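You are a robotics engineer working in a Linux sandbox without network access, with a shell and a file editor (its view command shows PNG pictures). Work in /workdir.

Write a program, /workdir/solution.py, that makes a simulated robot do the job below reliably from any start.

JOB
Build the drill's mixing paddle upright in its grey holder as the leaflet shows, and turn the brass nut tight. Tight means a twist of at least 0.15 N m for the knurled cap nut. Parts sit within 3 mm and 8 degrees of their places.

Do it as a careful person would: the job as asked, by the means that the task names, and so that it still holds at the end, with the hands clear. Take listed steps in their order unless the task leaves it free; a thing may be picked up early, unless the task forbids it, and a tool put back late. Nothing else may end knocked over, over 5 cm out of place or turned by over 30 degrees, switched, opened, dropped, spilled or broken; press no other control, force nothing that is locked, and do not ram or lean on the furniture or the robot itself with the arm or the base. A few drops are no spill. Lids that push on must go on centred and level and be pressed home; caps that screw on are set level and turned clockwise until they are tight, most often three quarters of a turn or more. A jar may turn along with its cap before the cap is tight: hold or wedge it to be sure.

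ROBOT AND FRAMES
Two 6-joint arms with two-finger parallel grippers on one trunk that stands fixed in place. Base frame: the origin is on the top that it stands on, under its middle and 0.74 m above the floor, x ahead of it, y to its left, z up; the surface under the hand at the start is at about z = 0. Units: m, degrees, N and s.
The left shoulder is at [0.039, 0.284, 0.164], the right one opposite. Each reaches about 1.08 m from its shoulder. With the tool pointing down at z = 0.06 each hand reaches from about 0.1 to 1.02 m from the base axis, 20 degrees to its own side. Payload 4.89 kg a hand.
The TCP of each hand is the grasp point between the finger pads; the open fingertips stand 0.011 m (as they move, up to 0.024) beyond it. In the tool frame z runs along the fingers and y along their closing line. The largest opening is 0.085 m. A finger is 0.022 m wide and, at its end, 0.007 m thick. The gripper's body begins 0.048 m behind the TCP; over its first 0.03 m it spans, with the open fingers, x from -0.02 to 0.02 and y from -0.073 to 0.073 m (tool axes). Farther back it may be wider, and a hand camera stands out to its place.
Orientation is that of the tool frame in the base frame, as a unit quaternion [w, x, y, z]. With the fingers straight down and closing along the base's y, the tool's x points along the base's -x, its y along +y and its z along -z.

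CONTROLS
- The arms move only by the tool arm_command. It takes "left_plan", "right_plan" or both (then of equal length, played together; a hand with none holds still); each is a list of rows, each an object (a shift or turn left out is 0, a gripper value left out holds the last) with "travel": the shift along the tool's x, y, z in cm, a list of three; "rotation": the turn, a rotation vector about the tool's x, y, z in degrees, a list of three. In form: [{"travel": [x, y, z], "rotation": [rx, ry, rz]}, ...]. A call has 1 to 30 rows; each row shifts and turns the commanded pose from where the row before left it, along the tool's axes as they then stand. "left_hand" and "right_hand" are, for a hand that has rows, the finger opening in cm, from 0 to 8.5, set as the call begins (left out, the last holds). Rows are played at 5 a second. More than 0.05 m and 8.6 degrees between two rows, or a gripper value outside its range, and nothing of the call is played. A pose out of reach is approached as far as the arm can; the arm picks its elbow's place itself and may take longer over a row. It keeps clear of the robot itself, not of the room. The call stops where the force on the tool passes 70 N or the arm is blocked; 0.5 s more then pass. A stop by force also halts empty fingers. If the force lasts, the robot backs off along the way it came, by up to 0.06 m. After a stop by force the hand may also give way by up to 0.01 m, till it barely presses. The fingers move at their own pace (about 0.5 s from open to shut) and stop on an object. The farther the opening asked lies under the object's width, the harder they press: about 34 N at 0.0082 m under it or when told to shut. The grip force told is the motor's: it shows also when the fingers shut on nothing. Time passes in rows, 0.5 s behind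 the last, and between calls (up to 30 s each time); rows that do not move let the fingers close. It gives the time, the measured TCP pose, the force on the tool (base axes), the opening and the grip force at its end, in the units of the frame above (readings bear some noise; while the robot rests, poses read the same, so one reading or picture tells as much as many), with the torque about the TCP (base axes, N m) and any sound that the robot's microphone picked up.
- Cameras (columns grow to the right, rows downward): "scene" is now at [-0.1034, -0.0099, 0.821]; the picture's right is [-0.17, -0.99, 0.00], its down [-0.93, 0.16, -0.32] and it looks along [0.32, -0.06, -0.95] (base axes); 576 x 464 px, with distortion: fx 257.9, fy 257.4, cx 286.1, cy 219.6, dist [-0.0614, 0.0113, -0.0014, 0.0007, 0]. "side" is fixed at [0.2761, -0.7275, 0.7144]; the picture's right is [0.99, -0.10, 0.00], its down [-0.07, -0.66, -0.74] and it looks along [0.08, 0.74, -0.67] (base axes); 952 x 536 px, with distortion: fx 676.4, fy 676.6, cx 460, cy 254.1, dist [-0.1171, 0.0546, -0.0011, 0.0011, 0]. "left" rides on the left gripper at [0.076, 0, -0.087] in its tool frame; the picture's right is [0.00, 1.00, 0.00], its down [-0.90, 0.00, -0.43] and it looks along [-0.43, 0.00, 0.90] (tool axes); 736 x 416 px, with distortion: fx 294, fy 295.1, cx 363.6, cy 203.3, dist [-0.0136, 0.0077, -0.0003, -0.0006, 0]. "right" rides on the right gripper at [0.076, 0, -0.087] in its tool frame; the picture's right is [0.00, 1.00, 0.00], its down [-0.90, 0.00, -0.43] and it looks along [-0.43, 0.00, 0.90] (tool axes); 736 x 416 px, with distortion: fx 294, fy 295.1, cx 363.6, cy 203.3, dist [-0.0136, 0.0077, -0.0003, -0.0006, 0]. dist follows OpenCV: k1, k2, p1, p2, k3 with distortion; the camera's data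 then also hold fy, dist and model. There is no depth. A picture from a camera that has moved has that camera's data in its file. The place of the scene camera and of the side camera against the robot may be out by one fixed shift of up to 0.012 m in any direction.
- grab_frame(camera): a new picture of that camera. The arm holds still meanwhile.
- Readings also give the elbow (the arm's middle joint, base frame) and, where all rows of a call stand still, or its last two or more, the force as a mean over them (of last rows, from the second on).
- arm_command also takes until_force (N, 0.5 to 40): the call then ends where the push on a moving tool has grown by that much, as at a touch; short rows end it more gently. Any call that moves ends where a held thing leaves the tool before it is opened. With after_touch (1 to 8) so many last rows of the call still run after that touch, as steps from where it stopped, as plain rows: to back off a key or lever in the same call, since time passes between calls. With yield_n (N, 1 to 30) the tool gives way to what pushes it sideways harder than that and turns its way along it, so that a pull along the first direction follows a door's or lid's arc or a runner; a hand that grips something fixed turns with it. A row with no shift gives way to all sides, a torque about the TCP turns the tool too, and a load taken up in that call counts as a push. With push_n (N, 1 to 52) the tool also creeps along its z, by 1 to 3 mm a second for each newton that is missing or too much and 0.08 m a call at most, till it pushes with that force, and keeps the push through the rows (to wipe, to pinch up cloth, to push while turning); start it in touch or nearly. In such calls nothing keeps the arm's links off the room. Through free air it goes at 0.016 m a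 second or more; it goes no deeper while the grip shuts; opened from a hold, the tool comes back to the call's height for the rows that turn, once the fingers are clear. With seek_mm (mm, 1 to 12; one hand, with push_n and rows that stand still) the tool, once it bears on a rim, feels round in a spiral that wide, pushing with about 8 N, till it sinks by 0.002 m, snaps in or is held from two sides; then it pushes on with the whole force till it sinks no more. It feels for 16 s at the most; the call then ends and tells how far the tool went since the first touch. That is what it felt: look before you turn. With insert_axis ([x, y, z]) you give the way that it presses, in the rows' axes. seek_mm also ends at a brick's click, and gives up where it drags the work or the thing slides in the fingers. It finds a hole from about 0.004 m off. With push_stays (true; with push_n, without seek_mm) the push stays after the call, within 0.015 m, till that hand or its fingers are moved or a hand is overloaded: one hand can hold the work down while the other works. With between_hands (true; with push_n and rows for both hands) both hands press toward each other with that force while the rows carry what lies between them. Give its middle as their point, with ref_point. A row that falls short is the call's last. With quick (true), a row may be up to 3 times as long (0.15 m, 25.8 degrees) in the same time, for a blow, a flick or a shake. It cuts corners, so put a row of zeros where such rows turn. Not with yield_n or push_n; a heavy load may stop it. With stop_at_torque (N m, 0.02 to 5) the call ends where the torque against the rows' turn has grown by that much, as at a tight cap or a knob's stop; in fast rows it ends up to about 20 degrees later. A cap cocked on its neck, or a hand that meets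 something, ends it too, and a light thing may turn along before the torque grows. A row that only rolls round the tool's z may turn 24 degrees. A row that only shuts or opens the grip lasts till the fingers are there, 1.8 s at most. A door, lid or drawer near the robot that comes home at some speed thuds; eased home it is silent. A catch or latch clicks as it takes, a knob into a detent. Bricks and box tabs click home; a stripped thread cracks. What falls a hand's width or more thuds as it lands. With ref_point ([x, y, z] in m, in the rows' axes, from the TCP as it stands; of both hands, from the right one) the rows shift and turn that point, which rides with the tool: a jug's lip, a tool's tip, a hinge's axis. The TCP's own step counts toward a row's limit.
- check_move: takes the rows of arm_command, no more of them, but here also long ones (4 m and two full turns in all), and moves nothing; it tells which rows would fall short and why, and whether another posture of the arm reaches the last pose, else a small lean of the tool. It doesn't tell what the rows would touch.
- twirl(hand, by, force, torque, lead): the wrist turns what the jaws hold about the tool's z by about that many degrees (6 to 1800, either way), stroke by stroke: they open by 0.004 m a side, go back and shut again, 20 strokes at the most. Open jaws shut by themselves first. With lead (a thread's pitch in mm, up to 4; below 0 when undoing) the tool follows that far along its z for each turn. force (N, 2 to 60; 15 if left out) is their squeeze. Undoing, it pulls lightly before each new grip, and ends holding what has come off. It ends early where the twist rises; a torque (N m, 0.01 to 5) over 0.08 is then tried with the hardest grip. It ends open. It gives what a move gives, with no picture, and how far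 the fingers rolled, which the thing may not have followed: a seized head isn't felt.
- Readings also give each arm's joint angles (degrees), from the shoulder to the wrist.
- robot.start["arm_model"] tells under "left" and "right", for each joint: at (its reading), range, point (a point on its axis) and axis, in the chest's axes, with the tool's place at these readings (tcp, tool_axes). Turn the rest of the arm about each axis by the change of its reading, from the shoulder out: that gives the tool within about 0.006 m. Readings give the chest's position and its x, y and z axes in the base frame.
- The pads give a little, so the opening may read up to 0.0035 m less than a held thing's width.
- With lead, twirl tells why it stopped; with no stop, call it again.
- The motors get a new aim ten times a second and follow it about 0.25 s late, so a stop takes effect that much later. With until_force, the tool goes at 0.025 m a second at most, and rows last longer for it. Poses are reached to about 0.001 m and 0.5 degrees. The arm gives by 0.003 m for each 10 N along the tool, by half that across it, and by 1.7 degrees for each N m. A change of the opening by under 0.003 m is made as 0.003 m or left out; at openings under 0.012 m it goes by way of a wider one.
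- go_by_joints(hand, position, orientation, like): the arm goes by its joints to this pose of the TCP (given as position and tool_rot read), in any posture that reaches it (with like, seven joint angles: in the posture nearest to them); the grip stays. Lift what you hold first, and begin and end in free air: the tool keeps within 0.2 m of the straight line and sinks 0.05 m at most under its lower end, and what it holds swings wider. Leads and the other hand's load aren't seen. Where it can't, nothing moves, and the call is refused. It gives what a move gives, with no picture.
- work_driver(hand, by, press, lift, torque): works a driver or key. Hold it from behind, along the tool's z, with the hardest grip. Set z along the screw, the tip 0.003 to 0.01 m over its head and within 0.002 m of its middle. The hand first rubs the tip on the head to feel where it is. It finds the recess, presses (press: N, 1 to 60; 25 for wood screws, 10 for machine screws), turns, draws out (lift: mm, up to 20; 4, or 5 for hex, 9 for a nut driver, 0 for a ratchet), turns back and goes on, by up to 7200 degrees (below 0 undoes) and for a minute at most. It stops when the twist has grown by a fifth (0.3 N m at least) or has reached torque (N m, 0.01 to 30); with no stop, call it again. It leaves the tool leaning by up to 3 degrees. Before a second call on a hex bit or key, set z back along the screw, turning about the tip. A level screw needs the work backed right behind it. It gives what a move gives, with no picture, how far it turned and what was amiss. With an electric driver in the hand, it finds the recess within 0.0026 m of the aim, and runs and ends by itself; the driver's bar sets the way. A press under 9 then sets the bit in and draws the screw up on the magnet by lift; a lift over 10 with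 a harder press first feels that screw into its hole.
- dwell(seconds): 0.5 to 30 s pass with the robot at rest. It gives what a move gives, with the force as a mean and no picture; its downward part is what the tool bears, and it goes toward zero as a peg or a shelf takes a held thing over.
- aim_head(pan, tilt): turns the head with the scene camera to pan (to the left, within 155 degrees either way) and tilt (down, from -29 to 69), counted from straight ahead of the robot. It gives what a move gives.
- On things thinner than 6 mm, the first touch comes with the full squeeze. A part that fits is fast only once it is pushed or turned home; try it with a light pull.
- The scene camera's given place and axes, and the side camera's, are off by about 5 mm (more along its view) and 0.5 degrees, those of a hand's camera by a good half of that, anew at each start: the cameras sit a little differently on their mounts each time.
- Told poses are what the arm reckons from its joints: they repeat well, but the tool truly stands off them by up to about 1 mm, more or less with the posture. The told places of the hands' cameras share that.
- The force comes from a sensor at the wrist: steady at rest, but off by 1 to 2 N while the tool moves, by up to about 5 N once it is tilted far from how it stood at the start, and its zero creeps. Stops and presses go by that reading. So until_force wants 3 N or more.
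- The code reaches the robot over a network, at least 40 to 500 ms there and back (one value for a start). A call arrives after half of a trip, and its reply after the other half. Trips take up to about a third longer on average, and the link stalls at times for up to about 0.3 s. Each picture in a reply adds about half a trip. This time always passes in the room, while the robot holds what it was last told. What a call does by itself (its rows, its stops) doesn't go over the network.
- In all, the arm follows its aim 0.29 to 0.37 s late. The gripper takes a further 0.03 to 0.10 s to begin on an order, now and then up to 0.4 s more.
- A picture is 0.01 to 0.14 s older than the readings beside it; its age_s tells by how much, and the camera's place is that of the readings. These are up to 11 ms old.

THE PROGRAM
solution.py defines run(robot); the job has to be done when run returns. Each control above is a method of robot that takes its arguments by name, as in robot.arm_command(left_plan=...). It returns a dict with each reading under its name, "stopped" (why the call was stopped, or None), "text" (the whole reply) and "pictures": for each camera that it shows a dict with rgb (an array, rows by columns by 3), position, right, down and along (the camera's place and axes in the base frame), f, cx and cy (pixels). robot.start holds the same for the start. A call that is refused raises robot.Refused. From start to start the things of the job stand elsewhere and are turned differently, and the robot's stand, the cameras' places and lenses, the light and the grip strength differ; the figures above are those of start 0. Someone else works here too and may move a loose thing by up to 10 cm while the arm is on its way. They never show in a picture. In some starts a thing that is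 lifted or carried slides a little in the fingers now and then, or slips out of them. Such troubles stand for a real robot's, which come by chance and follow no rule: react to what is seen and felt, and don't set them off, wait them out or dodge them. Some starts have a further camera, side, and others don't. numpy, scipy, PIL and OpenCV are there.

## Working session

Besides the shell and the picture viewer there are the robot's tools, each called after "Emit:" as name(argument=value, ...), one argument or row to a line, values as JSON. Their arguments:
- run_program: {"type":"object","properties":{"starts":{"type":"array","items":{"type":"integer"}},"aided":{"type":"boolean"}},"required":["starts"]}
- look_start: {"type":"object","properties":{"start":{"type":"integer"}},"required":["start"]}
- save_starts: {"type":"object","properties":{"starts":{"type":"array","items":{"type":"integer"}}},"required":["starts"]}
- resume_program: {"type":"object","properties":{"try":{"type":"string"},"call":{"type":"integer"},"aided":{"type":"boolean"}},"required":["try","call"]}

Start 0 reads:
t: 0.0
left_position: [0.5977, 0.2012, 0.3033]
left_tool_rot: [0.0, 0.0, 1.0, 0.0]
left_wrist_force: [0.0, 0.0, 0.0]
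left_moment: [0.0, 0.0, 0.0]
left_opening: 0.0852
left_gripper_force: 0.2
left_joint angles: [8.8, 10.1, 0.0, 85.3, 95.4, 90.0, 8.8]
left_elbow: [0.1319, 0.4019, 0.5821]
right_position: [0.5118, -0.2296, 0.3512]
right_tool_rot: [0.0, 0.0, 1.0, 0.0]
right_wrist_force: [0.0, 0.0, 0.0]
right_moment: [0.0, 0.0, 0.0]
right_opening: 0.0852
right_gripper_force: 0.2
right_joint angles: [7.0, -2.8, 0.0, 92.1, 89.4, 90.0, 6.9]
right_elbow: [0.0389, -0.416, 0.589]
chest position: [-0.0001, -0.0001, 0.1639]
chest axes: [[1.0, 0.0, 0.0], [0.0, 1.0, 0.0], [0.0, 0.0, 1.0]]
head pan, tilt: [-9.9, 71.3]
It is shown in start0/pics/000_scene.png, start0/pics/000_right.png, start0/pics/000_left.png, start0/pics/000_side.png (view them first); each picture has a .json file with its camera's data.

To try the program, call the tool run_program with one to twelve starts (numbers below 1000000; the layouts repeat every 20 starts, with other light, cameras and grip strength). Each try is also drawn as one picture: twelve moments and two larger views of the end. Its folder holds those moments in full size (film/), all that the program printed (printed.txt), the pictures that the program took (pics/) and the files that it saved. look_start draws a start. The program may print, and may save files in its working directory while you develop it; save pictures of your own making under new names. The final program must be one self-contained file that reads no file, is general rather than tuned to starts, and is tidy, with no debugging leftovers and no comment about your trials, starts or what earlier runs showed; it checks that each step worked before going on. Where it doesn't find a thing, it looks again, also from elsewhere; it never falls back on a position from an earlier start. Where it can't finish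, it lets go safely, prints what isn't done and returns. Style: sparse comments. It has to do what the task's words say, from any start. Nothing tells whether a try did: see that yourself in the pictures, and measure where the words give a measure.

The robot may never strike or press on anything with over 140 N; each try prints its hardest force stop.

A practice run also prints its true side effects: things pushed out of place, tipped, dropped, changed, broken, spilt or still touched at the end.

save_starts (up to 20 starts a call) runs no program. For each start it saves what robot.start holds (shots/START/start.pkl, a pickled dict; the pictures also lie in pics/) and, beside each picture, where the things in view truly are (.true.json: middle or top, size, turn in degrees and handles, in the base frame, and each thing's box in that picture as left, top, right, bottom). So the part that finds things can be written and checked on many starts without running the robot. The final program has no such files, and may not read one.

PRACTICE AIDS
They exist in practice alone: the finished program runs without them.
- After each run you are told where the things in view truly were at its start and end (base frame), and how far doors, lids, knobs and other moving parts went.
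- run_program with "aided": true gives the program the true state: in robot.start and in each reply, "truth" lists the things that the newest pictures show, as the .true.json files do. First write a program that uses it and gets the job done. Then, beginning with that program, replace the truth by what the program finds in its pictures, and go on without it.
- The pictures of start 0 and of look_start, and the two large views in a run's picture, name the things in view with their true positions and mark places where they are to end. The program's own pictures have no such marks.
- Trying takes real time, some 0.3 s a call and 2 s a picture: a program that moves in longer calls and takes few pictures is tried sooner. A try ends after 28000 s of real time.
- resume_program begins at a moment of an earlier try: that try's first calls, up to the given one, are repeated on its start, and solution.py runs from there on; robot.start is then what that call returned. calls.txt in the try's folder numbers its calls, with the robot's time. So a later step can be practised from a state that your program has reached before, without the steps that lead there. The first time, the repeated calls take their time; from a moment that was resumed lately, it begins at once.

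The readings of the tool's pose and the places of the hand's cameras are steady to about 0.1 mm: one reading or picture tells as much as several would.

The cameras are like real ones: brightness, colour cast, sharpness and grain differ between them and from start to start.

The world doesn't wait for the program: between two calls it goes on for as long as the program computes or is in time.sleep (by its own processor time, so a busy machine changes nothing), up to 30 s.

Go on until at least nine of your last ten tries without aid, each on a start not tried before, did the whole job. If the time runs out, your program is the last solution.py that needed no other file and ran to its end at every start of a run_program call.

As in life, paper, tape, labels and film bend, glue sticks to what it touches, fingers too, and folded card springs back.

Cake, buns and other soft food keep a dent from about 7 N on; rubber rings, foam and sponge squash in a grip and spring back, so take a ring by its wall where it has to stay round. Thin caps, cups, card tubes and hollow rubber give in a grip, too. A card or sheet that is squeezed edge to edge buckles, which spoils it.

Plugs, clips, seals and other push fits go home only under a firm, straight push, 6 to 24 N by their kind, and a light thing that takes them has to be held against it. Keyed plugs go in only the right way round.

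```bash
cd /workdir; ls -laR . | head -50; cat start0/pics/*.json; nproc; free -g; python3 --version
```

```text
.:
total 16
drwxr-xr-x  4 agent agent 4096 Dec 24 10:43 .
drwxr-xr-x 22 root  root  4096 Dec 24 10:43 ..
drwxr-xr-x  2 agent agent 4096 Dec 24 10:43 pics
drwxr-xr-x  3 agent agent 4096 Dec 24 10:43 start0

./pics:
total 8
drwxr-xr-x 2 agent agent 4096 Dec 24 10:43 .
drwxr-xr-x 4 agent agent 4096 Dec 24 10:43 ..

./start0:
total 12
drwxr-xr-x 3 agent agent 4096 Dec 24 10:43 .
drwxr-xr-x 4 agent agent 4096 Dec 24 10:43 ..
drwxr-xr-x 2 agent agent 4096 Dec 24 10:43 pics

./start0/pics:
total 1692
drwxr-xr-x 2 agent agent   4096 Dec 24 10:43 .
drwxr-xr-x 3 agent agent   4096 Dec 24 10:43 ..
-rw-r--r-- 1 agent agent    273 Jan  1  1970 000_left.json
-rw-r--r-- 1 agent agent 290448 Jan  1  1970 000_left.png
-rw-r--r-- 1 agent agent    276 Jan  1  1970 000_right.json
-rw-r--r-- 1 agent agent 433716 Jan  1  1970 000_right.png
-rw-r--r-- 1 agent agent    278 Jan  1  1970 000_scene.json
-rw-r--r-- 1 agent agent 398380 Jan  1  1970 000_scene.png
-rw-r--r-- 1 agent agent    277 Jan  1  1970 000_side.json
-rw-r--r-- 1 agent agent 579486 Jan  1  1970 000_side.png
{"position": [0.5212, 0.2006, 0.3895], "right": [-0.0001, 1.0, 0.0005], "down": [0.9025, -0.0, 0.4306], "along": [0.4306, 0.0005, -0.9025], "f": 294.0, "cx": 363.6, "cy": 203.3, "fy": 295.1, "dist": [-0.0136, 0.0077, -0.0003, -0.0006, 0], "model": "radial", "age_s": 0.046}{"position": [0.4355, -0.2299, 0.4376], "right": [-0.0005, 1.0, 0.0007], "down": [0.9025, 0.0001, 0.4305], "along": [0.4305, 0.0009, -0.9025], "f": 294.0, "cx": 363.6, "cy": 203.3, "fy": 295.1, "dist": [-0.0136, 0.0077, -0.0003, -0.0006, 0], "model": "radial", "age_s": 0.041}{"position": [-0.1034, -0.0099, 0.821], "right": [-0.1723, -0.9851, 0.0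], "down": [-0.9333, 0.1632, -0.3199], "along": [0.3151, -0.0551, -0.9475], "f": 257.9, "cx": 286.1, "cy": 219.6, "fy": 257.4, "dist": [-0.0614, 0.0113, -0.0014, 0.0007, 0], "model": "radial", "age_s": 0.05}{"position": [0.2761, -0.7275, 0.7144], "right": [0.9946, -0.104, 0.0], "down": [-0.0695, -0.6647, -0.7438], "along": [0.0773, 0.7398, -0.6684], "f": 676.4, "cx": 460.0, "cy": 254.1, "fy": 676.6, "dist": [-0.1171, 0.0546, -0.0011, 0.0011, 0], "model": "radial", "age_s": 0.103}2
               total        used        free      shared  buff/cache   available
Mem:               3           0           3           0           0           3
Swap:              0           0           0
Python 3.13.15
```

View /workdir/start0/pics/000_scene.png

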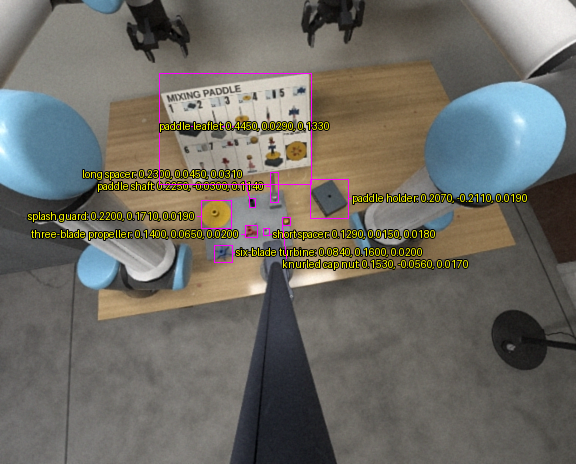

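View /workdir/start0/pics/000_right.png

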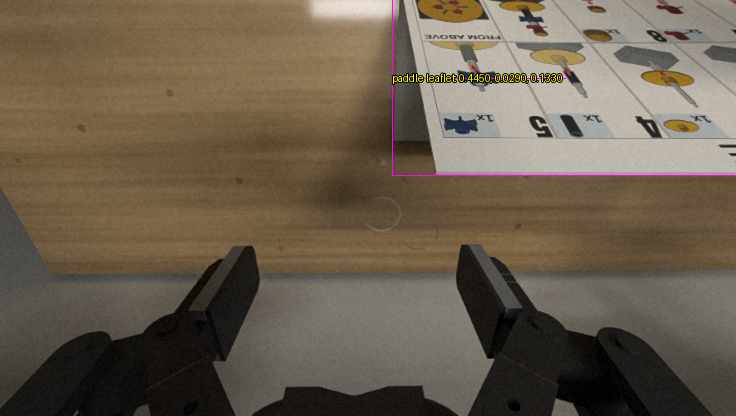

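View /workdir/start0/pics/000_left.png

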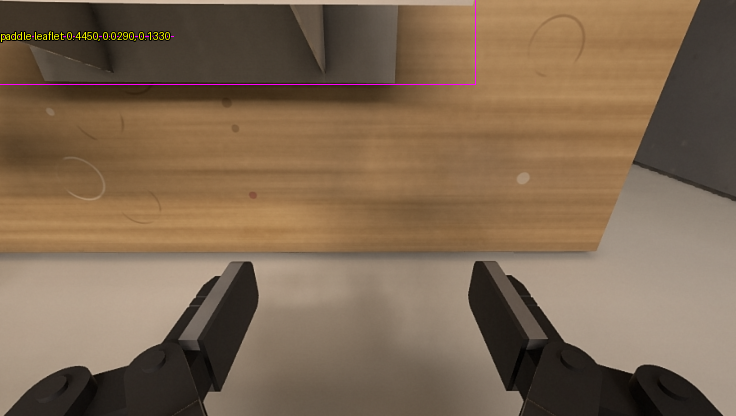

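View /workdir/start0/pics/000_side.png

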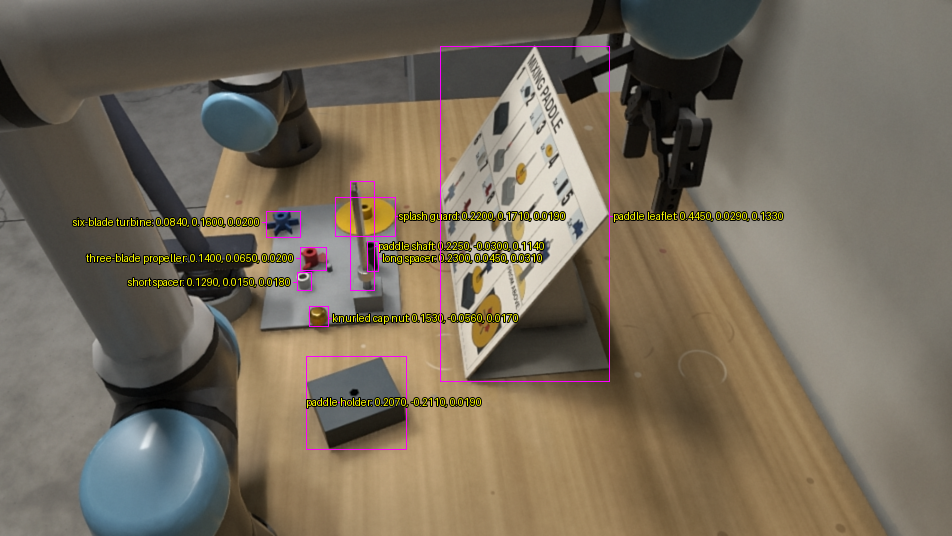

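Emit:
save_starts(
  starts=[0,1,2,3,4,5,6,7,8,9,10,11,12,13,14,15,16,17,18,19],
)

```text
shots/0: start.pkl, pics/000_scene.true.json, pics/000_right.true.json, pics/000_left.true.json, pics/000_side.true.json
shots/1: start.pkl, pics/000_scene.true.json, pics/000_right.true.json, pics/000_left.true.json, pics/000_side.true.json
shots/2: start.pkl, pics/000_scene.true.json, pics/000_right.true.json, pics/000_left.true.json, pics/000_side.true.json
shots/3: start.pkl, pics/000_scene.true.json, pics/000_right.true.json, pics/000_left.true.json, pics/000_side.true.json
shots/4: start.pkl, pics/000_scene.true.json, pics/000_right.true.json, pics/000_left.true.json, pics/000_side.true.json
shots/5: start.pkl, pics/000_scene.true.json, pics/000_right.true.json, pics/000_left.true.json, pics/000_side.true.json
shots/6: start.pkl, pics/000_scene.true.json, pics/000_right.true.json, pics/000_left.true.json, pics/000_side.true.json
shots/7: start.pkl, pics/000_scene.true.json, pics/000_right.true.json, pics/000_left.true.json, pics/000_side.true.json
shots/8: start.pkl, pics/000_scene.true.json, pics/000_right.true.json, pics/000_left.true.json, pics/000_side.true.json
shots/9: start.pkl, pics/000_scene.true.json, pics/000_right.true.json, pics/000_left.true.json, pics/000_side.true.json
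shots/10: start.pkl, pics/000_scene.true.json, pics/000_right.true.json, pics/000_left.true.json, pics/000_side.true.json
shots/11: start.pkl, pics/000_scene.true.json, pics/000_right.true.json, pics/000_left.true.json, pics/000_side.true.json
shots/12: start.pkl, pics/000_scene.true.json, pics/000_right.true.json, pics/000_left.true.json, pics/000_side.true.json
shots/13: start.pkl, pics/000_scene.true.json, pics/000_right.true.json, pics/000_left.true.json, pics/000_side.true.json
shots/14: start.pkl, pics/000_scene.true.json, pics/000_right.true.json, pics/000_left.true.json, pics/000_side.true.json
shots/15: start.pkl, pics/000_scene.true.json, pics/000_right.true.json, pics/000_left.true.json, pics/000_side.true.json
shots/16: start.pkl, pics/000_scene.true.json, pics/000_right.true.json, pics/000_left.true.json, pics/000_side.true.json
shots/17: start.pkl, pics/000_scene.true.json, pics/000_right.true.json, pics/000_left.true.json, pics/000_side.true.json
shots/18: start.pkl, pics/000_scene.true.json, pics/000_right.true.json, pics/000_left.true.json, pics/000_side.true.json
shots/19: start.pkl, pics/000_scene.true.json, pics/000_right.true.json, pics/000_left.true.json, pics/000_side.true.json
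```

```bash
cd /workdir; ls -R shots/0; cat shots/0/pics/000_scene.true.json; echo; python3 -c "
import pickle,pprint
s=pickle.load(open('shots/0/start.pkl','rb'))
for k,v in s.items():
    if k=='pictures':
        for c,p in v.items(): print(c,{a:(b if a!='rgb' else b.shape) for a,b in p.items()})
    else: print(k,':',v)
"; pip list 2>/dev/null
```

```text
shots/0:
pics
start.pkl

shots/0/pics:
000_left.json
000_left.png
000_left.true.json
000_right.json
000_right.png
000_right.true.json
000_scene.json
000_scene.png
000_scene.true.json
000_side.json
000_side.png
000_side.true.json
{"time_s": 0.0, "things": [{"name": "paddle holder", "centre": [0.207, -0.211, 0.019], "size": [0.1, 0.08, 0.037], "yaw": -161.0, "tilt": 0, "foot_top_z": [0.0, 0.037], "box": [310, 179, 348, 218]}, {"name": "paddle shaft", "centre": [0.225, -0.03, 0.114], "size": [0.022, 0.022, 0.213], "yaw": -90.0, "tilt": 0, "foot_top_z": [0.008, 0.221], "box": [270, 172, 278, 202]}, {"name": "splash guard", "centre": [0.22, 0.171, 0.019], "size": [0.1, 0.1, 0.022], "yaw": -151.0, "tilt": 0, "foot_top_z": [0.008, 0.03], "box": [201, 200, 231, 228]}, {"name": "long spacer", "centre": [0.23, 0.045, 0.031], "size": [0.018, 0.018, 0.045], "yaw": -90.0, "tilt": 0, "foot_top_z": [0.008, 0.053], "box": [249, 198, 255, 207]}, {"name": "six-blade turbine", "centre": [0.084, 0.16, 0.02], "size": [0.054, 0.048, 0.024], "yaw": -172.0, "tilt": 0, "foot_top_z": [0.008, 0.032], "box": [214, 245, 232, 262]}, {"name": "short spacer", "centre": [0.129, 0.015, 0.018], "size": [0.018, 0.018, 0.02], "yaw": -177.0, "tilt": 0, "foot_top_z": [0.008, 0.028], "box": [263, 228, 269, 235]}, {"name": "three-blade propeller", "centre": [0.14, 0.065, 0.02], "size": [0.039, 0.044, 0.024], "yaw": 8.0, "tilt": 0, "foot_top_z": [0.008, 0.032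], "box": [245, 225, 257, 237]}, {"name": "knurled cap nut", "centre": [0.153, -0.056, 0.017], "size": [0.026, 0.026, 0.018], "yaw": 76.0, "tilt": 0, "foot_top_z": [0.008, 0.026], "box": [282, 217, 290, 225]}, {"name": "paddle leaflet", "centre": [0.445, 0.029, 0.133], "size": [0.42, 0.193, 0.265], "yaw": -90.0, "tilt": 0, "foot_top_z": [0.0, 0.265], "box": [159, 73, 311, 184]}]}
stopped : None
text : t: 0.0
left_position: [0.5977, 0.2012, 0.3033]
left_tool_rot: [0.0, 0.0, 1.0, 0.0]
left_wrist_force: [0.0, 0.0, 0.0]
left_moment: [0.0, 0.0, 0.0]
left_opening: 0.0852
left_gripper_force: 0.2
left_joint angles: [8.8, 10.1, 0.0, 85.3, 95.4, 90.0, 8.8]
left_elbow: [0.1319, 0.4019, 0.5821]
right_position: [0.5118, -0.2296, 0.3512]
right_tool_rot: [0.0, 0.0, 1.0, 0.0]
right_wrist_force: [0.0, 0.0, 0.0]
right_moment: [0.0, 0.0, 0.0]
right_opening: 0.0852
right_gripper_force: 0.2
right_joint angles: [7.0, -2.8, 0.0, 92.1, 89.4, 90.0, 6.9]
right_elbow: [0.0389, -0.416, 0.589]
chest position: [-0.0001, -0.0001, 0.1639]
chest axes: [[1.0, 0.0, 0.0], [0.0, 1.0, 0.0], [0.0, 0.0, 1.0]]
head pan, tilt: [-9.9, 71.3]
t : 0.0
left_position : [0.5977, 0.2012, 0.3033]
left_tool_rot : [0.0, 0.0, 1.0, 0.0]
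left_wrist_force : [0.0, 0.0, 0.0]
left_moment : [0.0, 0.0, 0.0]
left_opening : 0.0852
left_gripper_force : 0.2
left_joint angles : [8.8, 10.1, 0.0, 85.3, 95.4, 90.0, 8.8]
left_elbow : [0.1319, 0.4019, 0.5821]
right_position : [0.5118, -0.2296, 0.3512]
right_tool_rot : [0.0, 0.0, 1.0, 0.0]
right_wrist_force : [0.0, 0.0, 0.0]
right_moment : [0.0, 0.0, 0.0]
right_opening : 0.0852
right_gripper_force : 0.2
right_joint angles : [7.0, -2.8, 0.0, 92.1, 89.4, 90.0, 6.9]
right_elbow : [0.0389, -0.416, 0.589]
chest position : [-0.0001, -0.0001, 0.1639]
chest axes : [[1.0, 0.0, 0.0], [0.0, 1.0, 0.0], [0.0, 0.0, 1.0]]
head pan, tilt : [-9.9, 71.3]
scene {'position': array([-0.1034, -0.0099,  0.821 ]), 'right': array([-0.1723, -0.9851,  0.    ]), 'down': array([-0.9333,  0.1632, -0.3199]), 'along': array([ 0.3151, -0.0551, -0.9475]), 'f': 257.9, 'cx': 286.1, 'cy': 219.6, 'fy': 257.4, 'dist': array([-0.0614,  0.0113, -0.0014,  0.0007,  0.    ]), 'model': 'radial', 'age_s': 0.05, 'rgb': (464, 576, 3)}
right {'position': array([ 0.4355, -0.2299,  0.4376]), 'right': array([-5.e-04,  1.e+00,  7.e-04]), 'down': array([9.025e-01, 1.000e-04, 4.305e-01]), 'along': array([ 4.305e-01,  9.000e-04, -9.025e-01]), 'f': 294.0, 'cx': 363.6, 'cy': 203.3, 'fy': 295.1, 'dist': array([-0.0136,  0.0077, -0.0003, -0.0006,  0.    ]), 'model': 'radial', 'age_s': 0.041, 'rgb': (416, 736, 3)}
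left {'position': array([0.5212, 0.2006, 0.3895]), 'right': array([-1.e-04,  1.e+00,  5.e-04]), 'down': array([ 0.9025, -0.    ,  0.4306]), 'along': array([ 4.306e-01,  5.000e-04, -9.025e-01]), 'f': 294.0, 'cx': 363.6, 'cy': 203.3, 'fy': 295.1, 'dist': array([-0.0136,  0.0077, -0.0003, -0.0006,  0.    ]), 'model': 'radial', 'age_s': 0.046, 'rgb': (416, 736, 3)}
side {'position': array([ 0.2761, -0.7275,  0.7144]), 'right': array([ 0.9946, -0.104 ,  0.    ]), 'down': array([-0.0695, -0.6647, -0.7438]), 'along': array([ 0.0773,  0.7398, -0.6684]), 'f': 676.4, 'cx': 460.0, 'cy': 254.1, 'fy': 676.6, 'dist': array([-0.1171,  0.0546, -0.0011,  0.0011,  0.    ]), 'model': 'radial', 'age_s': 0.103, 'rgb': (536, 952, 3)}
arm_model : {'left': {'at': [8.8, 10.08, 0.0, 85.33, 95.44, 90.0, 8.81], 'range': [[-170.0, 170.0], [-95.0, 112.0], [0.0, 0.0], [2.0, 164.0], [-66.0, 273.0], [-170.0, 170.0], [-175.0, 175.0]], 'point': [[0.06, 0.42, 0.0], [0.0389, 0.2836, 0.0], [0.0389, 0.2836, 0.0], [0.1324, 0.4017, 0.4185], [0.5181, 0.342, 0.3816], [0.4986, 0.2165, 0.3816], [0.5975, 0.2012, 0.2816]], 'axis': [[0.0, 0.0, -1.0], [0.153, 0.9882, 0.0], [0.0, 0.0, 0.0], [0.153, 0.9882, 0.0], [-0.153, -0.9882, 0.0], [0.9882, -0.153, 0.0006], [-0.0006, 0.0001, 1.0]], 'slides': [False, False, False, False, False, False, False], 'tcp': [0.5976, 0.2012, 0.1396], 'tool_axes': [[-1.0, -0.0001, -0.0006], [-0.0001, 1.0, -0.0001], [0.0006, -0.0001, -1.0]]}, 'right': {'at': [6.96, -2.79, 0.0, 92.12, 89.36, 90.0, 6.95], 'range': [[-170.0, 170.0], [-95.0, 112.0], [0.0, 0.0], [2.0, 164.0], [-66.0, 273.0], [-170.0, 170.0], [-175.0, 175.0]], 'point': [[0.06, -0.42, 0.0], [0.0433, -0.283, 0.0], [0.0433, -0.283, 0.0], [0.0386, -0.4156, 0.4245], [0.4277, -0.3681, 0.4291], [0.4123, -0.242, 0.4291], [0.5116, -0.2299, 0.3292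]], 'axis': [[0.0, 0.0, 1.0], [-0.1212, 0.9926, 0.0], [0.0, 0.0, 0.0], [-0.1212, 0.9926, 0.0], [0.1212, -0.9926, 0.0], [-0.9926, -0.1212, -0.0006], [0.0006, 0.0001, -1.0]], 'slides': [False, False, False, False, False, False, False], 'tcp': [0.5117, -0.2299, 0.1871], 'tool_axes': [[-1.0, -0.0002, -0.0006], [-0.0002, 1.0, 0.0001], [0.0006, 0.0001, -1.0]]}}
```

```bash
cd /workdir; python3 -c "
import pickle,json,glob
import numpy as np
for i in range(20):
    s=pickle.load(open(f'shots/{i}/start.pkl','rb'))
    T={}
    for f in glob.glob(f'shots/{i}/pics/*.true.json'):
        for t in json.load(open(f))['things']: T[t['name']]=t
    print('==',i,s['left_position'],s['right_position'],s['head pan, tilt'],{k:v['rgb'].shape[:2] for k,v in s['pictures'].items()}, s['chest position'], s['pictures']['scene']['position'])
    for n,t in sorted(T.items()): print('   ',n,t['centre'],t['size'],t['yaw'],t['tilt'],t['foot_top_z'], {k:v for k,v in t.items() if k not in ('name','centre','size','yaw','tilt','foot_top_z','box')})
"
```

```text
== 0 [0.5977, 0.2012, 0.3033] [0.5118, -0.2296, 0.3512] [-9.9, 71.3] {'scene': (464, 576), 'right': (416, 736), 'left': (416, 736), 'side': (536, 952)} [-0.0001, -0.0001, 0.1639] [-0.1034 -0.0099  0.821 ]
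    knurled cap nut [0.153, -0.056, 0.017] [0.026, 0.026, 0.018] 76.0 0 [0.008, 0.026] {}
    long spacer [0.23, 0.045, 0.031] [0.018, 0.018, 0.045] -90.0 0 [0.008, 0.053] {}
    paddle holder [0.207, -0.211, 0.019] [0.1, 0.08, 0.037] -161.0 0 [0.0, 0.037] {}
    paddle leaflet [0.445, 0.029, 0.133] [0.42, 0.193, 0.265] -90.0 0 [0.0, 0.265] {}
    paddle shaft [0.225, -0.03, 0.114] [0.022, 0.022, 0.213] -90.0 0 [0.008, 0.221] {}
    short spacer [0.129, 0.015, 0.018] [0.018, 0.018, 0.02] -177.0 0 [0.008, 0.028] {}
    six-blade turbine [0.084, 0.16, 0.02] [0.054, 0.048, 0.024] -172.0 0 [0.008, 0.032] {}
    splash guard [0.22, 0.171, 0.019] [0.1, 0.1, 0.022] -151.0 0 [0.008, 0.03] {}
    three-blade propeller [0.14, 0.065, 0.02] [0.039, 0.044, 0.024] 8.0 0 [0.008, 0.032] {}
== 1 [0.5225, 0.2041, 0.2585] [0.5383, -0.1584, 0.2708] [2.1, 69.4] {'scene': (464, 576), 'right': (416, 736), 'left': (416, 736), 'side': (536, 952)} [0.0, -0.0003, 0.164] [-0.0996  0.0022  0.823 ]
    knurled cap nut [0.102, -0.063, 0.017] [0.026, 0.026, 0.018] -98.0 0 [0.008, 0.026] {}
    long spacer [0.23, 0.045, 0.031] [0.018, 0.018, 0.045] -90.0 0 [0.008, 0.053] {}
    paddle holder [0.2, -0.211, 0.019] [0.1, 0.08, 0.037] 135.0 0 [0.0, 0.037] {}
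    paddle leaflet [0.414, 0.089, 0.133] [0.42, 0.193, 0.265] -89.0 0 [0.0, 0.265] {}
    paddle shaft [0.225, -0.03, 0.114] [0.022, 0.022, 0.213] -90.0 0 [0.008, 0.221] {}
    short spacer [0.166, -0.032, 0.018] [0.018, 0.018, 0.02] -156.0 0 [0.008, 0.028] {}
    six-blade turbine [0.075, 0.177, 0.02] [0.054, 0.048, 0.024] 137.0 0 [0.008, 0.032] {}
    splash guard [0.197, 0.194, 0.019] [0.1, 0.1, 0.022] 135.0 0 [0.008, 0.03] {}
    three-blade propeller [0.137, 0.069, 0.02] [0.039, 0.044, 0.024] 38.0 0 [0.008, 0.032] {}
== 2 [0.5691, 0.305, 0.3148] [0.5767, -0.1716, 0.3494] [-14.1, 68.8] {'scene': (464, 576), 'right': (416, 736), 'left': (416, 736), 'side': (536, 952)} [-0.0, 0.0003, 0.1641] [-0.1003 -0.015   0.8237]
    knurled cap nut [0.128, -0.094, 0.009] [0.026, 0.026, 0.018] -45.0 0 [0.0, 0.018] {}
    long spacer [0.26, 0.017, 0.031] [0.018, 0.018, 0.045] -177.0 0 [0.008, 0.053] {}
    paddle holder [0.147, -0.213, 0.019] [0.1, 0.08, 0.037] 17.0 0 [0.0, 0.037] {}
    paddle leaflet [0.452, 0.061, 0.133] [0.42, 0.193, 0.265] -84.0 0 [0.0, 0.265] {}
    paddle shaft [0.225, -0.03, 0.114] [0.022, 0.022, 0.213] -90.0 0 [0.008, 0.221] {}
    short spacer [0.145, -0.015, 0.018] [0.018, 0.018, 0.02] 106.0 0 [0.008, 0.028] {}
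    six-blade turbine [0.079, 0.264, 0.012] [0.054, 0.048, 0.024] 177.0 0 [0.0, 0.024] {}
    splash guard [0.21, 0.15, 0.019] [0.1, 0.1, 0.022] -90.0 0 [0.008, 0.03] {}
    three-blade propeller [0.105, 0.077, 0.02] [0.039, 0.044, 0.024] -70.0 0 [0.008, 0.032] {}Traceback (most recent call last):
  File "<string>", line 9, in <module>
    print('==',i,s['left_position'],s['right_position'],s['head pan, tilt'],{k:v['rgb'].shape[:2] for k,v in s['pictures'].items()}, s['chest position'], s['pictures']['scene']['position'])
                                                        ~^^^^^^^^^^^^^^^^^^
KeyError: 'head pan, tilt'
```

```bash
cd /workdir; mkdir -p v; python3 -c "
from PIL import Image
for k in range(4):
    W=Image.new('RGB',(576*3,464*2))
    for j in range(5):
        im=Image.open(f'shots/{k*5+j}/pics/000_scene.png'); W.paste(im,(576*(j%3),464*(j//3)))
    W.save(f'v/scenes{k}.png')
"
```

```text
(no output)
```

```bash
cd /workdir; python3 -c "
import pickle,json,glob
import numpy as np
for i in range(3,20):
    s=pickle.load(open(f'shots/{i}/start.pkl','rb'))
    T={}
    for f in glob.glob(f'shots/{i}/pics/*.true.json'):
        for t in json.load(open(f))['things']: T[t['name']]=t
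    print('==',i,s['left_position'],s['right_position'],s.get('head pan, tilt'),{k:v['rgb'].shape[:2] for k,v in s['pictures'].items()}, s['pictures']['scene']['position'],s['pictures']['scene']['along'])
    for n,t in sorted(T.items()): print('   ',n,t['centre'],t['size'],t['yaw'],t['tilt'],t['foot_top_z'])
"
```

```text
== 3 [0.5645, 0.4909, 0.3196] [0.544, -0.1361, 0.2733] None {'scene': (464, 576), 'right': (416, 736), 'left': (416, 736), 'side': (536, 952)} [ 0.0239 -0.1368  1.0933] [ 0.1136  0.3356 -0.9351]
    knurled cap nut [0.079, -0.106, 0.009] [0.026, 0.026, 0.018] 99.0 0 [0.0, 0.018]
    long spacer [0.23, 0.045, 0.031] [0.018, 0.018, 0.045] -90.0 0 [0.008, 0.053]
    paddle holder [0.195, -0.188, 0.019] [0.1, 0.08, 0.037] -91.0 0 [0.0, 0.037]
    paddle leaflet [0.458, 0.088, 0.133] [0.42, 0.193, 0.265] -97.0 0 [0.0, 0.265]
    paddle shaft [0.225, -0.03, 0.114] [0.022, 0.022, 0.213] -90.0 0 [0.008, 0.221]
    short spacer [0.162, -0.022, 0.018] [0.018, 0.018, 0.02] 179.0 0 [0.008, 0.028]
    six-blade turbine [0.109, 0.276, 0.012] [0.054, 0.048, 0.024] -175.0 0 [0.0, 0.024]
    splash guard [0.249, 0.231, 0.017] [0.1, 0.1, 0.022] -178.0 7 [0.0, 0.034]
    three-blade propeller [0.105, 0.077, 0.02] [0.039, 0.044, 0.024] -70.0 0 [0.008, 0.032]
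== 4 [0.6497, 0.4409, 0.3107] [0.5394, -0.1542, 0.2923] [17.2, 68.8] {'scene': (464, 576), 'right': (416, 736), 'left': (416, 736), 'side': (536, 952)} [-0.1012  0.0181  0.8237] [ 0.3462  0.1071 -0.932 ]
    knurled cap nut [0.171, 0.002, 0.017] [0.026, 0.026, 0.018] 100.0 0 [0.008, 0.026]
    long spacer [0.23, 0.045, 0.031] [0.018, 0.018, 0.045] -90.0 0 [0.008, 0.053]
    paddle holder [0.179, -0.195, 0.019] [0.1, 0.08, 0.037] -72.0 0 [0.0, 0.037]
    paddle leaflet [0.456, 0.052, 0.133] [0.42, 0.193, 0.265] -102.0 0 [0.0, 0.265]
    paddle shaft [0.225, -0.03, 0.114] [0.022, 0.022, 0.213] -90.0 0 [0.008, 0.221]
    short spacer [0.105, 0.015, 0.018] [0.018, 0.018, 0.02] -174.0 0 [0.008, 0.028]
    six-blade turbine [0.041, 0.177, 0.012] [0.054, 0.048, 0.024] -147.0 0 [0.0, 0.024]
    splash guard [0.203, 0.212, 0.019] [0.1, 0.1, 0.022] 146.0 0 [0.008, 0.03]
    three-blade propeller [0.177, 0.086, 0.02] [0.039, 0.044, 0.024] 104.0 0 [0.008, 0.032]
== 5 [0.4795, 0.2906, 0.2591] [0.5538, -0.0907, 0.3326] None {'scene': (464, 576), 'right': (416, 736), 'left': (416, 736), 'side': (536, 952)} [ 0.4577 -0.7617  0.4855] [-0.285   0.8705 -0.4012]
    knurled cap nut [0.093, 0.017, 0.017] [0.026, 0.026, 0.018] -18.0 0 [0.008, 0.026]
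    long spacer [0.248, 0.02, 0.031] [0.018, 0.018, 0.045] -54.0 0 [0.008, 0.053]
    paddle holder [0.145, -0.183, 0.019] [0.1, 0.08, 0.037] 19.0 0 [0.0, 0.037]
    paddle leaflet [0.459, 0.066, 0.133] [0.42, 0.193, 0.265] -97.0 0 [0.0, 0.265]
    paddle shaft [0.225, -0.03, 0.114] [0.022, 0.022, 0.213] -90.0 0 [0.008, 0.221]
    short spacer [0.111, -0.102, 0.01] [0.018, 0.018, 0.02] 163.0 0 [0.0, 0.02]
    six-blade turbine [0.066, 0.27, 0.012] [0.054, 0.048, 0.024] 133.0 0 [0.0, 0.024]
    splash guard [0.254, 0.143, 0.019] [0.1, 0.1, 0.022] 93.0 0 [0.008, 0.03]
    three-blade propeller [0.131, 0.07, 0.02] [0.039, 0.044, 0.024] 100.0 0 [0.008, 0.032]
== 6 [0.5791, 0.2896, 0.2649] [0.5536, -0.2284, 0.3123] None {'scene': (464, 576), 'right': (416, 736), 'left': (416, 736), 'side': (536, 952)} [ 0.4177 -0.7081  0.6767] [-0.2556  0.7412 -0.6208]
    knurled cap nut [0.113, -0.079, 0.009] [0.026, 0.026, 0.018] -130.0 0 [0.0, 0.018]
    long spacer [0.256, 0.019, 0.031] [0.018, 0.018, 0.045] 38.0 0 [0.008, 0.053]
    paddle holder [0.158, -0.178, 0.019] [0.1, 0.08, 0.037] -132.0 0 [0.0, 0.037]
    paddle leaflet [0.442, 0.043, 0.133] [0.42, 0.193, 0.265] -90.0 0 [0.0, 0.265]
    paddle shaft [0.225, -0.03, 0.114] [0.022, 0.022, 0.213] -90.0 0 [0.008, 0.221]
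    short spacer [0.167, -0.021, 0.018] [0.018, 0.018, 0.02] 113.0 0 [0.008, 0.028]
    six-blade turbine [0.058, 0.154, 0.018] [0.054, 0.048, 0.024] -159.0 13 [-0.002, 0.037]
    splash guard [0.253, 0.221, 0.018] [0.1, 0.1, 0.022] 59.0 9 [-0.003, 0.039]
    three-blade propeller [0.19, 0.061, 0.02] [0.039, 0.044, 0.024] -108.0 0 [0.008, 0.032]
== 7 [0.3534, 0.5056, 0.3529] [0.4727, 0.0405, 0.2663] None {'scene': (464, 576), 'right': (416, 736), 'left': (416, 736), 'side': (536, 952)} [-0.3389 -0.2917  0.6514] [ 0.5769  0.5374 -0.6152]
    knurled cap nut [0.168, 0.101, 0.017] [0.026, 0.026, 0.018] -58.0 0 [0.008, 0.026]
    long spacer [0.306, 0.117, 0.023] [0.018, 0.018, 0.045] 136.0 0 [0.0, 0.045]
    paddle holder [0.198, -0.061, 0.019] [0.1, 0.08, 0.037] 150.0 0 [0.0, 0.037]
    paddle leaflet [0.446, 0.192, 0.133] [0.42, 0.193, 0.265] -90.0 0 [0.0, 0.265]
    paddle parts board [0.17, 0.175, 0.02] [0.28, 0.2, 0.04] -90.0 0 [0.0, 0.04]
    paddle shaft [0.225, 0.07, 0.114] [0.022, 0.022, 0.213] -90.0 0 [0.008, 0.221]
    short spacer [0.165, 0.145, 0.018] [0.018, 0.018, 0.02] -90.0 0 [0.008, 0.028]
    six-blade turbine [0.193, 0.331, 0.017] [0.054, 0.048, 0.024] -155.0 11 [-0.001, 0.035]
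    splash guard [0.249, 0.225, 0.019] [0.1, 0.1, 0.022] 101.0 0 [0.008, 0.03]
    three-blade propeller [0.105, 0.177, 0.02] [0.039, 0.044, 0.024] -70.0 0 [0.008, 0.032]
== 8 [0.6216, 0.336, 0.2976] [0.5512, -0.1067, 0.3119] None {'scene': (464, 576), 'right': (416, 736), 'left': (416, 736), 'side': (536, 952)} [ 0.4027 -0.76    0.6459] [-0.1849  0.8145 -0.5498]
    knurled cap nut [0.14, 0.023, 0.017] [0.026, 0.026, 0.018] 5.0 0 [0.008, 0.026]
    long spacer [0.23, 0.045, 0.031] [0.018, 0.018, 0.045] -90.0 0 [0.008, 0.053]
    paddle holder [0.19, -0.189, 0.019] [0.1, 0.08, 0.037] 100.0 0 [0.0, 0.037]
    paddle leaflet [0.454, 0.023, 0.133] [0.42, 0.193, 0.265] -95.0 0 [0.0, 0.265]
    paddle shaft [0.225, -0.03, 0.114] [0.022, 0.022, 0.213] -90.0 0 [0.008, 0.221]
    short spacer [0.167, -0.013, 0.018] [0.018, 0.018, 0.02] -91.0 0 [0.008, 0.028]
    six-blade turbine [0.057, 0.154, 0.017] [0.054, 0.048, 0.024] 161.0 13 [-0.002, 0.037]
    splash guard [0.21, 0.268, 0.011] [0.1, 0.1, 0.022] 2.0 0 [0.0, 0.022]
    three-blade propeller [0.105, 0.077, 0.02] [0.039, 0.044, 0.024] -70.0 0 [0.008, 0.032]
== 9 [0.3963, 0.4898, 0.2773] [0.3864, 0.0413, 0.3107] [20.1, 69.0] {'scene': (464, 576), 'right': (416, 736), 'left': (416, 736), 'side': (536, 952)} [-0.1025  0.021   0.8235] [ 0.337   0.1234 -0.9334]
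    knurled cap nut [0.166, 0.04, 0.017] [0.026, 0.026, 0.018] -164.0 0 [0.008, 0.026]
    long spacer [0.23, 0.095, 0.031] [0.018, 0.018, 0.045] -90.0 0 [0.008, 0.053]
    paddle holder [0.141, -0.137, 0.019] [0.1, 0.08, 0.037] 42.0 0 [0.0, 0.037]
    paddle leaflet [0.412, 0.11, 0.133] [0.42, 0.193, 0.265] -91.0 0 [0.0, 0.265]
    paddle parts board [0.17, 0.125, 0.02] [0.28, 0.2, 0.04] -90.0 0 [0.0, 0.04]
    paddle shaft [0.225, 0.02, 0.114] [0.022, 0.022, 0.213] -90.0 0 [0.008, 0.221]
    short spacer [0.159, -0.009, 0.018] [0.018, 0.018, 0.02] 131.0 0 [0.008, 0.028]
    six-blade turbine [0.061, 0.275, 0.017] [0.054, 0.048, 0.024] 171.0 12 [-0.002, 0.035]
    splash guard [0.211, 0.257, 0.019] [0.1, 0.1, 0.022] 15.0 0 [0.008, 0.03]
    three-blade propeller [0.148, 0.124, 0.02] [0.039, 0.044, 0.024] -105.0 0 [0.008, 0.032]
== 10 [0.5198, 0.3555, 0.356] [0.5385, -0.1574, 0.2973] [14.4, 65.8] {'scene': (464, 576), 'right': (416, 736), 'left': (416, 736), 'side': (536, 952)} [-0.096   0.0165  0.827 ] [ 0.3969  0.1023 -0.9122]
    knurled cap nut [0.143, -0.009, 0.017] [0.026, 0.026, 0.018] 70.0 0 [0.008, 0.026]
    long spacer [0.23, 0.045, 0.031] [0.018, 0.018, 0.045] -90.0 0 [0.008, 0.053]
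    paddle holder [0.194, -0.179, 0.019] [0.1, 0.08, 0.037] -106.0 0 [0.0, 0.037]
    paddle leaflet [0.439, 0.074, 0.133] [0.42, 0.193, 0.265] -84.0 0 [0.0, 0.265]
    paddle shaft [0.225, -0.03, 0.114] [0.022, 0.022, 0.213] -90.0 0 [0.008, 0.221]
    short spacer [0.165, 0.045, 0.018] [0.018, 0.018, 0.02] -90.0 0 [0.008, 0.028]
    six-blade turbine [0.101, 0.243, 0.012] [0.054, 0.048, 0.024] -126.0 0 [0.0, 0.024]
    splash guard [0.243, 0.146, 0.019] [0.1, 0.1, 0.022] -11.0 0 [0.008, 0.03]
    three-blade propeller [0.105, 0.077, 0.02] [0.039, 0.044, 0.024] -70.0 0 [0.008, 0.032]
== 11 [0.5345, 0.3032, 0.3447] [0.5629, -0.2089, 0.3408] None {'scene': (464, 576), 'right': (416, 736), 'left': (416, 736), 'side': (536, 952)} [ 0.3144 -0.7386  0.6494] [ 0.0345  0.812  -0.5827]
    knurled cap nut [0.081, -0.156, 0.009] [0.026, 0.026, 0.018] -43.0 0 [0.0, 0.018]
    long spacer [0.234, 0.017, 0.031] [0.018, 0.018, 0.045] -178.0 0 [0.008, 0.053]
    paddle holder [0.19, -0.183, 0.019] [0.1, 0.08, 0.037] -101.0 0 [0.0, 0.037]
    paddle leaflet [0.454, 0.034, 0.133] [0.42, 0.193, 0.265] -93.0 0 [0.0, 0.265]
    paddle shaft [0.225, -0.03, 0.114] [0.022, 0.022, 0.213] -90.0 0 [0.008, 0.221]
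    short spacer [0.163, -0.007, 0.018] [0.018, 0.018, 0.02] -138.0 0 [0.008, 0.028]
    six-blade turbine [0.058, 0.183, 0.018] [0.054, 0.048, 0.024] -175.0 13 [0.0, 0.036]
    splash guard [0.238, 0.202, 0.019] [0.1, 0.1, 0.022] -123.0 0 [0.008, 0.03]
    three-blade propeller [0.121, 0.088, 0.02] [0.039, 0.044, 0.024] -153.0 0 [0.008, 0.032]
== 12 [0.4901, 0.3814, 0.2588] [0.5323, -0.1772, 0.3056] [0.5, 65.0] {'scene': (464, 576), 'right': (416, 736), 'left': (416, 736), 'side': (536, 952)} [-9.270e-02  6.000e-04  8.279e-01] [ 0.4229  0.0039 -0.9062]
    knurled cap nut [0.103, 0.019, 0.017] [0.026, 0.026, 0.018] 26.0 0 [0.008, 0.026]
    long spacer [0.223, 0.018, 0.031] [0.018, 0.018, 0.045] 85.0 0 [0.008, 0.053]
    paddle holder [0.208, -0.154, 0.019] [0.1, 0.08, 0.037] -117.0 0 [0.0, 0.037]
    paddle leaflet [0.455, 0.053, 0.133] [0.42, 0.193, 0.265] -79.0 0 [0.0, 0.265]
    paddle shaft [0.225, -0.03, 0.114] [0.022, 0.022, 0.213] -90.0 0 [0.008, 0.221]
    short spacer [0.123, -0.148, 0.01] [0.018, 0.018, 0.02] -6.0 0 [0.0, 0.02]
    six-blade turbine [0.098, 0.198, 0.02] [0.054, 0.048, 0.024] 93.0 0 [0.008, 0.032]
    splash guard [0.236, 0.173, 0.019] [0.1, 0.1, 0.022] -120.0 0 [0.008, 0.03]
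    three-blade propeller [0.105, 0.077, 0.02] [0.039, 0.044, 0.024] -70.0 0 [0.008, 0.032]
== 13 [0.5912, 0.4786, 0.2698] [0.5509, -0.1061, 0.2647] None {'scene': (464, 576), 'right': (416, 736), 'left': (416, 736), 'side': (536, 952)} [-0.0148  0.0427  1.132 ] [ 0.2478  0.0419 -0.9679]
    knurled cap nut [0.155, -0.024, 0.017] [0.026, 0.026, 0.018] -81.0 0 [0.008, 0.026]
    long spacer [0.243, 0.012, 0.031] [0.018, 0.018, 0.045] 133.0 0 [0.008, 0.053]
    paddle holder [0.161, -0.178, 0.019] [0.1, 0.08, 0.037] -9.0 0 [0.0, 0.037]
    paddle leaflet [0.41, 0.053, 0.133] [0.42, 0.193, 0.265] -88.0 0 [0.0, 0.265]
    paddle shaft [0.225, -0.03, 0.114] [0.022, 0.022, 0.213] -90.0 0 [0.008, 0.221]
    short spacer [0.165, 0.045, 0.018] [0.018, 0.018, 0.02] -90.0 0 [0.008, 0.028]
    six-blade turbine [0.054, 0.257, 0.012] [0.054, 0.048, 0.024] -166.0 0 [0.0, 0.024]
    splash guard [0.165, 0.178, 0.019] [0.1, 0.1, 0.022] -90.0 0 [0.008, 0.03]
    three-blade propeller [0.105, 0.077, 0.02] [0.039, 0.044, 0.024] -70.0 0 [0.008, 0.032]
== 14 [0.6097, 0.2006, 0.2743] [0.4958, -0.2623, 0.3404] None {'scene': (464, 576), 'right': (416, 736), 'left': (416, 736), 'side': (536, 952)} [ 0.5304 -0.7371  0.6459] [-0.3519  0.7544 -0.5542]
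    knurled cap nut [0.151, -0.058, 0.017] [0.026, 0.026, 0.018] -118.0 0 [0.008, 0.026]
    long spacer [0.264, 0.017, 0.031] [0.018, 0.018, 0.045] -162.0 0 [0.008, 0.053]
    paddle holder [0.224, -0.19, 0.019] [0.1, 0.08, 0.037] -28.0 0 [0.0, 0.037]
    paddle leaflet [0.459, 0.029, 0.133] [0.42, 0.193, 0.265] -94.0 0 [0.0, 0.265]
    paddle shaft [0.225, -0.03, 0.114] [0.022, 0.022, 0.213] -90.0 0 [0.008, 0.221]
    short spacer [0.158, -0.005, 0.018] [0.018, 0.018, 0.02] -166.0 0 [0.008, 0.028]
    six-blade turbine [0.074, 0.169, 0.02] [0.054, 0.048, 0.024] -78.0 0 [0.008, 0.032]
    splash guard [0.24, 0.139, 0.019] [0.1, 0.1, 0.022] 20.0 0 [0.008, 0.03]
    three-blade propeller [0.095, 0.077, 0.02] [0.039, 0.044, 0.024] -94.0 0 [0.008, 0.032]
== 15 [0.541, 0.1514, 0.3402] [0.5937, -0.3699, 0.2936] None {'scene': (464, 576), 'right': (416, 736), 'left': (416, 736), 'side': (536, 952)} [0.2878 0.9284 0.996 ] [-0.0692 -0.7574 -0.6493]
    knurled cap nut [0.086, -0.174, 0.009] [0.026, 0.026, 0.018] 126.0 0 [0.0, 0.018]
    long spacer [0.315, -0.036, 0.023] [0.018, 0.018, 0.045] 92.0 0 [0.0, 0.045]
    paddle holder [0.224, -0.261, 0.019] [0.1, 0.08, 0.037] 167.0 0 [0.0, 0.037]
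    paddle leaflet [0.458, -0.026, 0.133] [0.42, 0.193, 0.265] -85.0 0 [0.0, 0.265]
    paddle shaft [0.225, -0.08, 0.114] [0.022, 0.022, 0.213] -90.0 0 [0.008, 0.221]
    short spacer [0.167, -0.025, 0.018] [0.018, 0.018, 0.02] -149.0 0 [0.008, 0.028]
    six-blade turbine [0.122, 0.215, 0.012] [0.054, 0.048, 0.024] -131.0 0 [0.0, 0.024]
    splash guard [0.26, 0.154, 0.019] [0.1, 0.1, 0.022] -90.0 0 [0.008, 0.03]
    three-blade propeller [0.104, 0.013, 0.02] [0.039, 0.044, 0.024] -176.0 0 [0.008, 0.032]
== 16 [0.5231, 0.4602, 0.2538] [0.5599, -0.0427, 0.2681] [11.3, 70.5] {'scene': (464, 576), 'right': (416, 736), 'left': (416, 736), 'side': (536, 952)} [-0.1024  0.0116  0.8218] [ 0.3265  0.0655 -0.9429]
    knurled cap nut [0.149, -0.031, 0.017] [0.026, 0.026, 0.018] -69.0 0 [0.008, 0.026]
    long spacer [0.23, 0.045, 0.031] [0.018, 0.018, 0.045] -90.0 0 [0.008, 0.053]
    paddle holder [0.167, -0.164, 0.019] [0.1, 0.08, 0.037] 10.0 0 [0.0, 0.037]
    paddle leaflet [0.411, 0.091, 0.133] [0.42, 0.193, 0.265] -89.0 0 [0.0, 0.265]
    paddle shaft [0.225, -0.03, 0.114] [0.022, 0.022, 0.213] -90.0 0 [0.008, 0.221]
    short spacer [0.08, -0.136, 0.01] [0.018, 0.018, 0.02] -82.0 0 [0.0, 0.02]
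    six-blade turbine [0.09, 0.224, 0.018] [0.054, 0.048, 0.024] -50.0 14 [-0.003, 0.039]
    splash guard [0.221, 0.223, 0.018] [0.1, 0.1, 0.022] -107.0 8 [-0.002, 0.038]
    three-blade propeller [0.105, 0.077, 0.02] [0.039, 0.044, 0.024] -70.0 0 [0.008, 0.032]
== 17 [0.5494, 0.3709, 0.287] [0.4734, -0.04, 0.2966] None {'scene': (464, 576), 'right': (416, 736), 'left': (416, 736), 'side': (536, 952)} [-0.0902 -0.0505  1.0607] [ 0.3598  0.1192 -0.9254]
    knurled cap nut [0.152, -0.026, 0.017] [0.026, 0.026, 0.018] -63.0 0 [0.008, 0.026]
    long spacer [0.299, 0.015, 0.023] [0.018, 0.018, 0.045] -169.0 0 [0.0, 0.045]
    paddle holder [0.214, -0.171, 0.019] [0.1, 0.08, 0.037] 58.0 0 [0.0, 0.037]
    paddle leaflet [0.432, 0.029, 0.133] [0.42, 0.193, 0.265] -87.0 0 [0.0, 0.265]
    paddle parts board [0.17, 0.075, 0.02] [0.28, 0.2, 0.04] -90.0 0 [0.0, 0.04]
    paddle shaft [0.225, -0.03, 0.114] [0.022, 0.022, 0.213] -90.0 0 [0.008, 0.221]
    short spacer [0.165, 0.045, 0.018] [0.018, 0.018, 0.02] -90.0 0 [0.008, 0.028]
    six-blade turbine [0.067, 0.26, 0.012] [0.054, 0.048, 0.024] -56.0 0 [0.0, 0.024]
    splash guard [0.247, 0.236, 0.017] [0.1, 0.1, 0.022] -5.0 7 [-0.001, 0.034]
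    three-blade propeller [0.105, 0.077, 0.02] [0.039, 0.044, 0.024] -70.0 0 [0.008, 0.032]
== 18 [0.5034, 0.354, 0.2539] [0.5709, -0.1894, 0.2769] None {'scene': (464, 576), 'right': (416, 736), 'left': (416, 736), 'side': (536, 952)} [ 0.4633 -0.4195  0.8905] [-0.3496  0.4997 -0.7925]
    knurled cap nut [0.176, -0.002, 0.017] [0.026, 0.026, 0.018] 29.0 0 [0.008, 0.026]
    long spacer [0.242, 0.007, 0.031] [0.018, 0.018, 0.045] -171.0 0 [0.008, 0.053]
    paddle holder [0.215, -0.172, 0.019] [0.1, 0.08, 0.037] -12.0 0 [0.0, 0.037]
    paddle leaflet [0.452, 0.04, 0.133] [0.42, 0.193, 0.265] -78.0 0 [0.0, 0.265]
    paddle shaft [0.225, -0.03, 0.114] [0.022, 0.022, 0.213] -90.0 0 [0.008, 0.221]
    short spacer [0.071, -0.137, 0.01] [0.018, 0.018, 0.02] -81.0 0 [0.0, 0.02]
    six-blade turbine [0.078, 0.178, 0.02] [0.054, 0.048, 0.024] -23.0 0 [0.008, 0.032]
    splash guard [0.226, 0.217, 0.019] [0.1, 0.1, 0.022] -156.0 9 [-0.003, 0.04]
    three-blade propeller [0.105, 0.077, 0.02] [0.039, 0.044, 0.024] -70.0 0 [0.008, 0.032]
== 19 [0.6263, 0.3258, 0.3289] [0.5313, -0.1807, 0.3507] [1.0, 59.3] {'scene': (464, 576), 'right': (416, 736), 'left': (416, 736), 'side': (536, 952)} [-0.0846  0.0012  0.835 ] [ 0.5105  0.0086 -0.8599]
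    knurled cap nut [0.089, -0.055, 0.017] [0.026, 0.026, 0.018] -44.0 0 [0.008, 0.026]
    long spacer [0.23, 0.045, 0.031] [0.018, 0.018, 0.045] -90.0 0 [0.008, 0.053]
    paddle holder [0.175, -0.217, 0.019] [0.1, 0.08, 0.037] 153.0 0 [0.0, 0.037]
    paddle leaflet [0.449, 0.036, 0.133] [0.42, 0.193, 0.265] -94.0 0 [0.0, 0.265]
    paddle shaft [0.225, -0.03, 0.114] [0.022, 0.022, 0.213] -90.0 0 [0.008, 0.221]
    short spacer [0.107, 0.018, 0.018] [0.018, 0.018, 0.02] 142.0 0 [0.008, 0.028]
    six-blade turbine [0.213, 0.108, 0.02] [0.054, 0.048, 0.024] -102.0 0 [0.008, 0.032]
    splash guard [0.241, 0.233, 0.017] [0.1, 0.1, 0.022] -118.0 7 [-0.002, 0.036]
    three-blade propeller [0.111, 0.075, 0.02] [0.039, 0.044, 0.024] -103.0 0 [0.008, 0.032]
```

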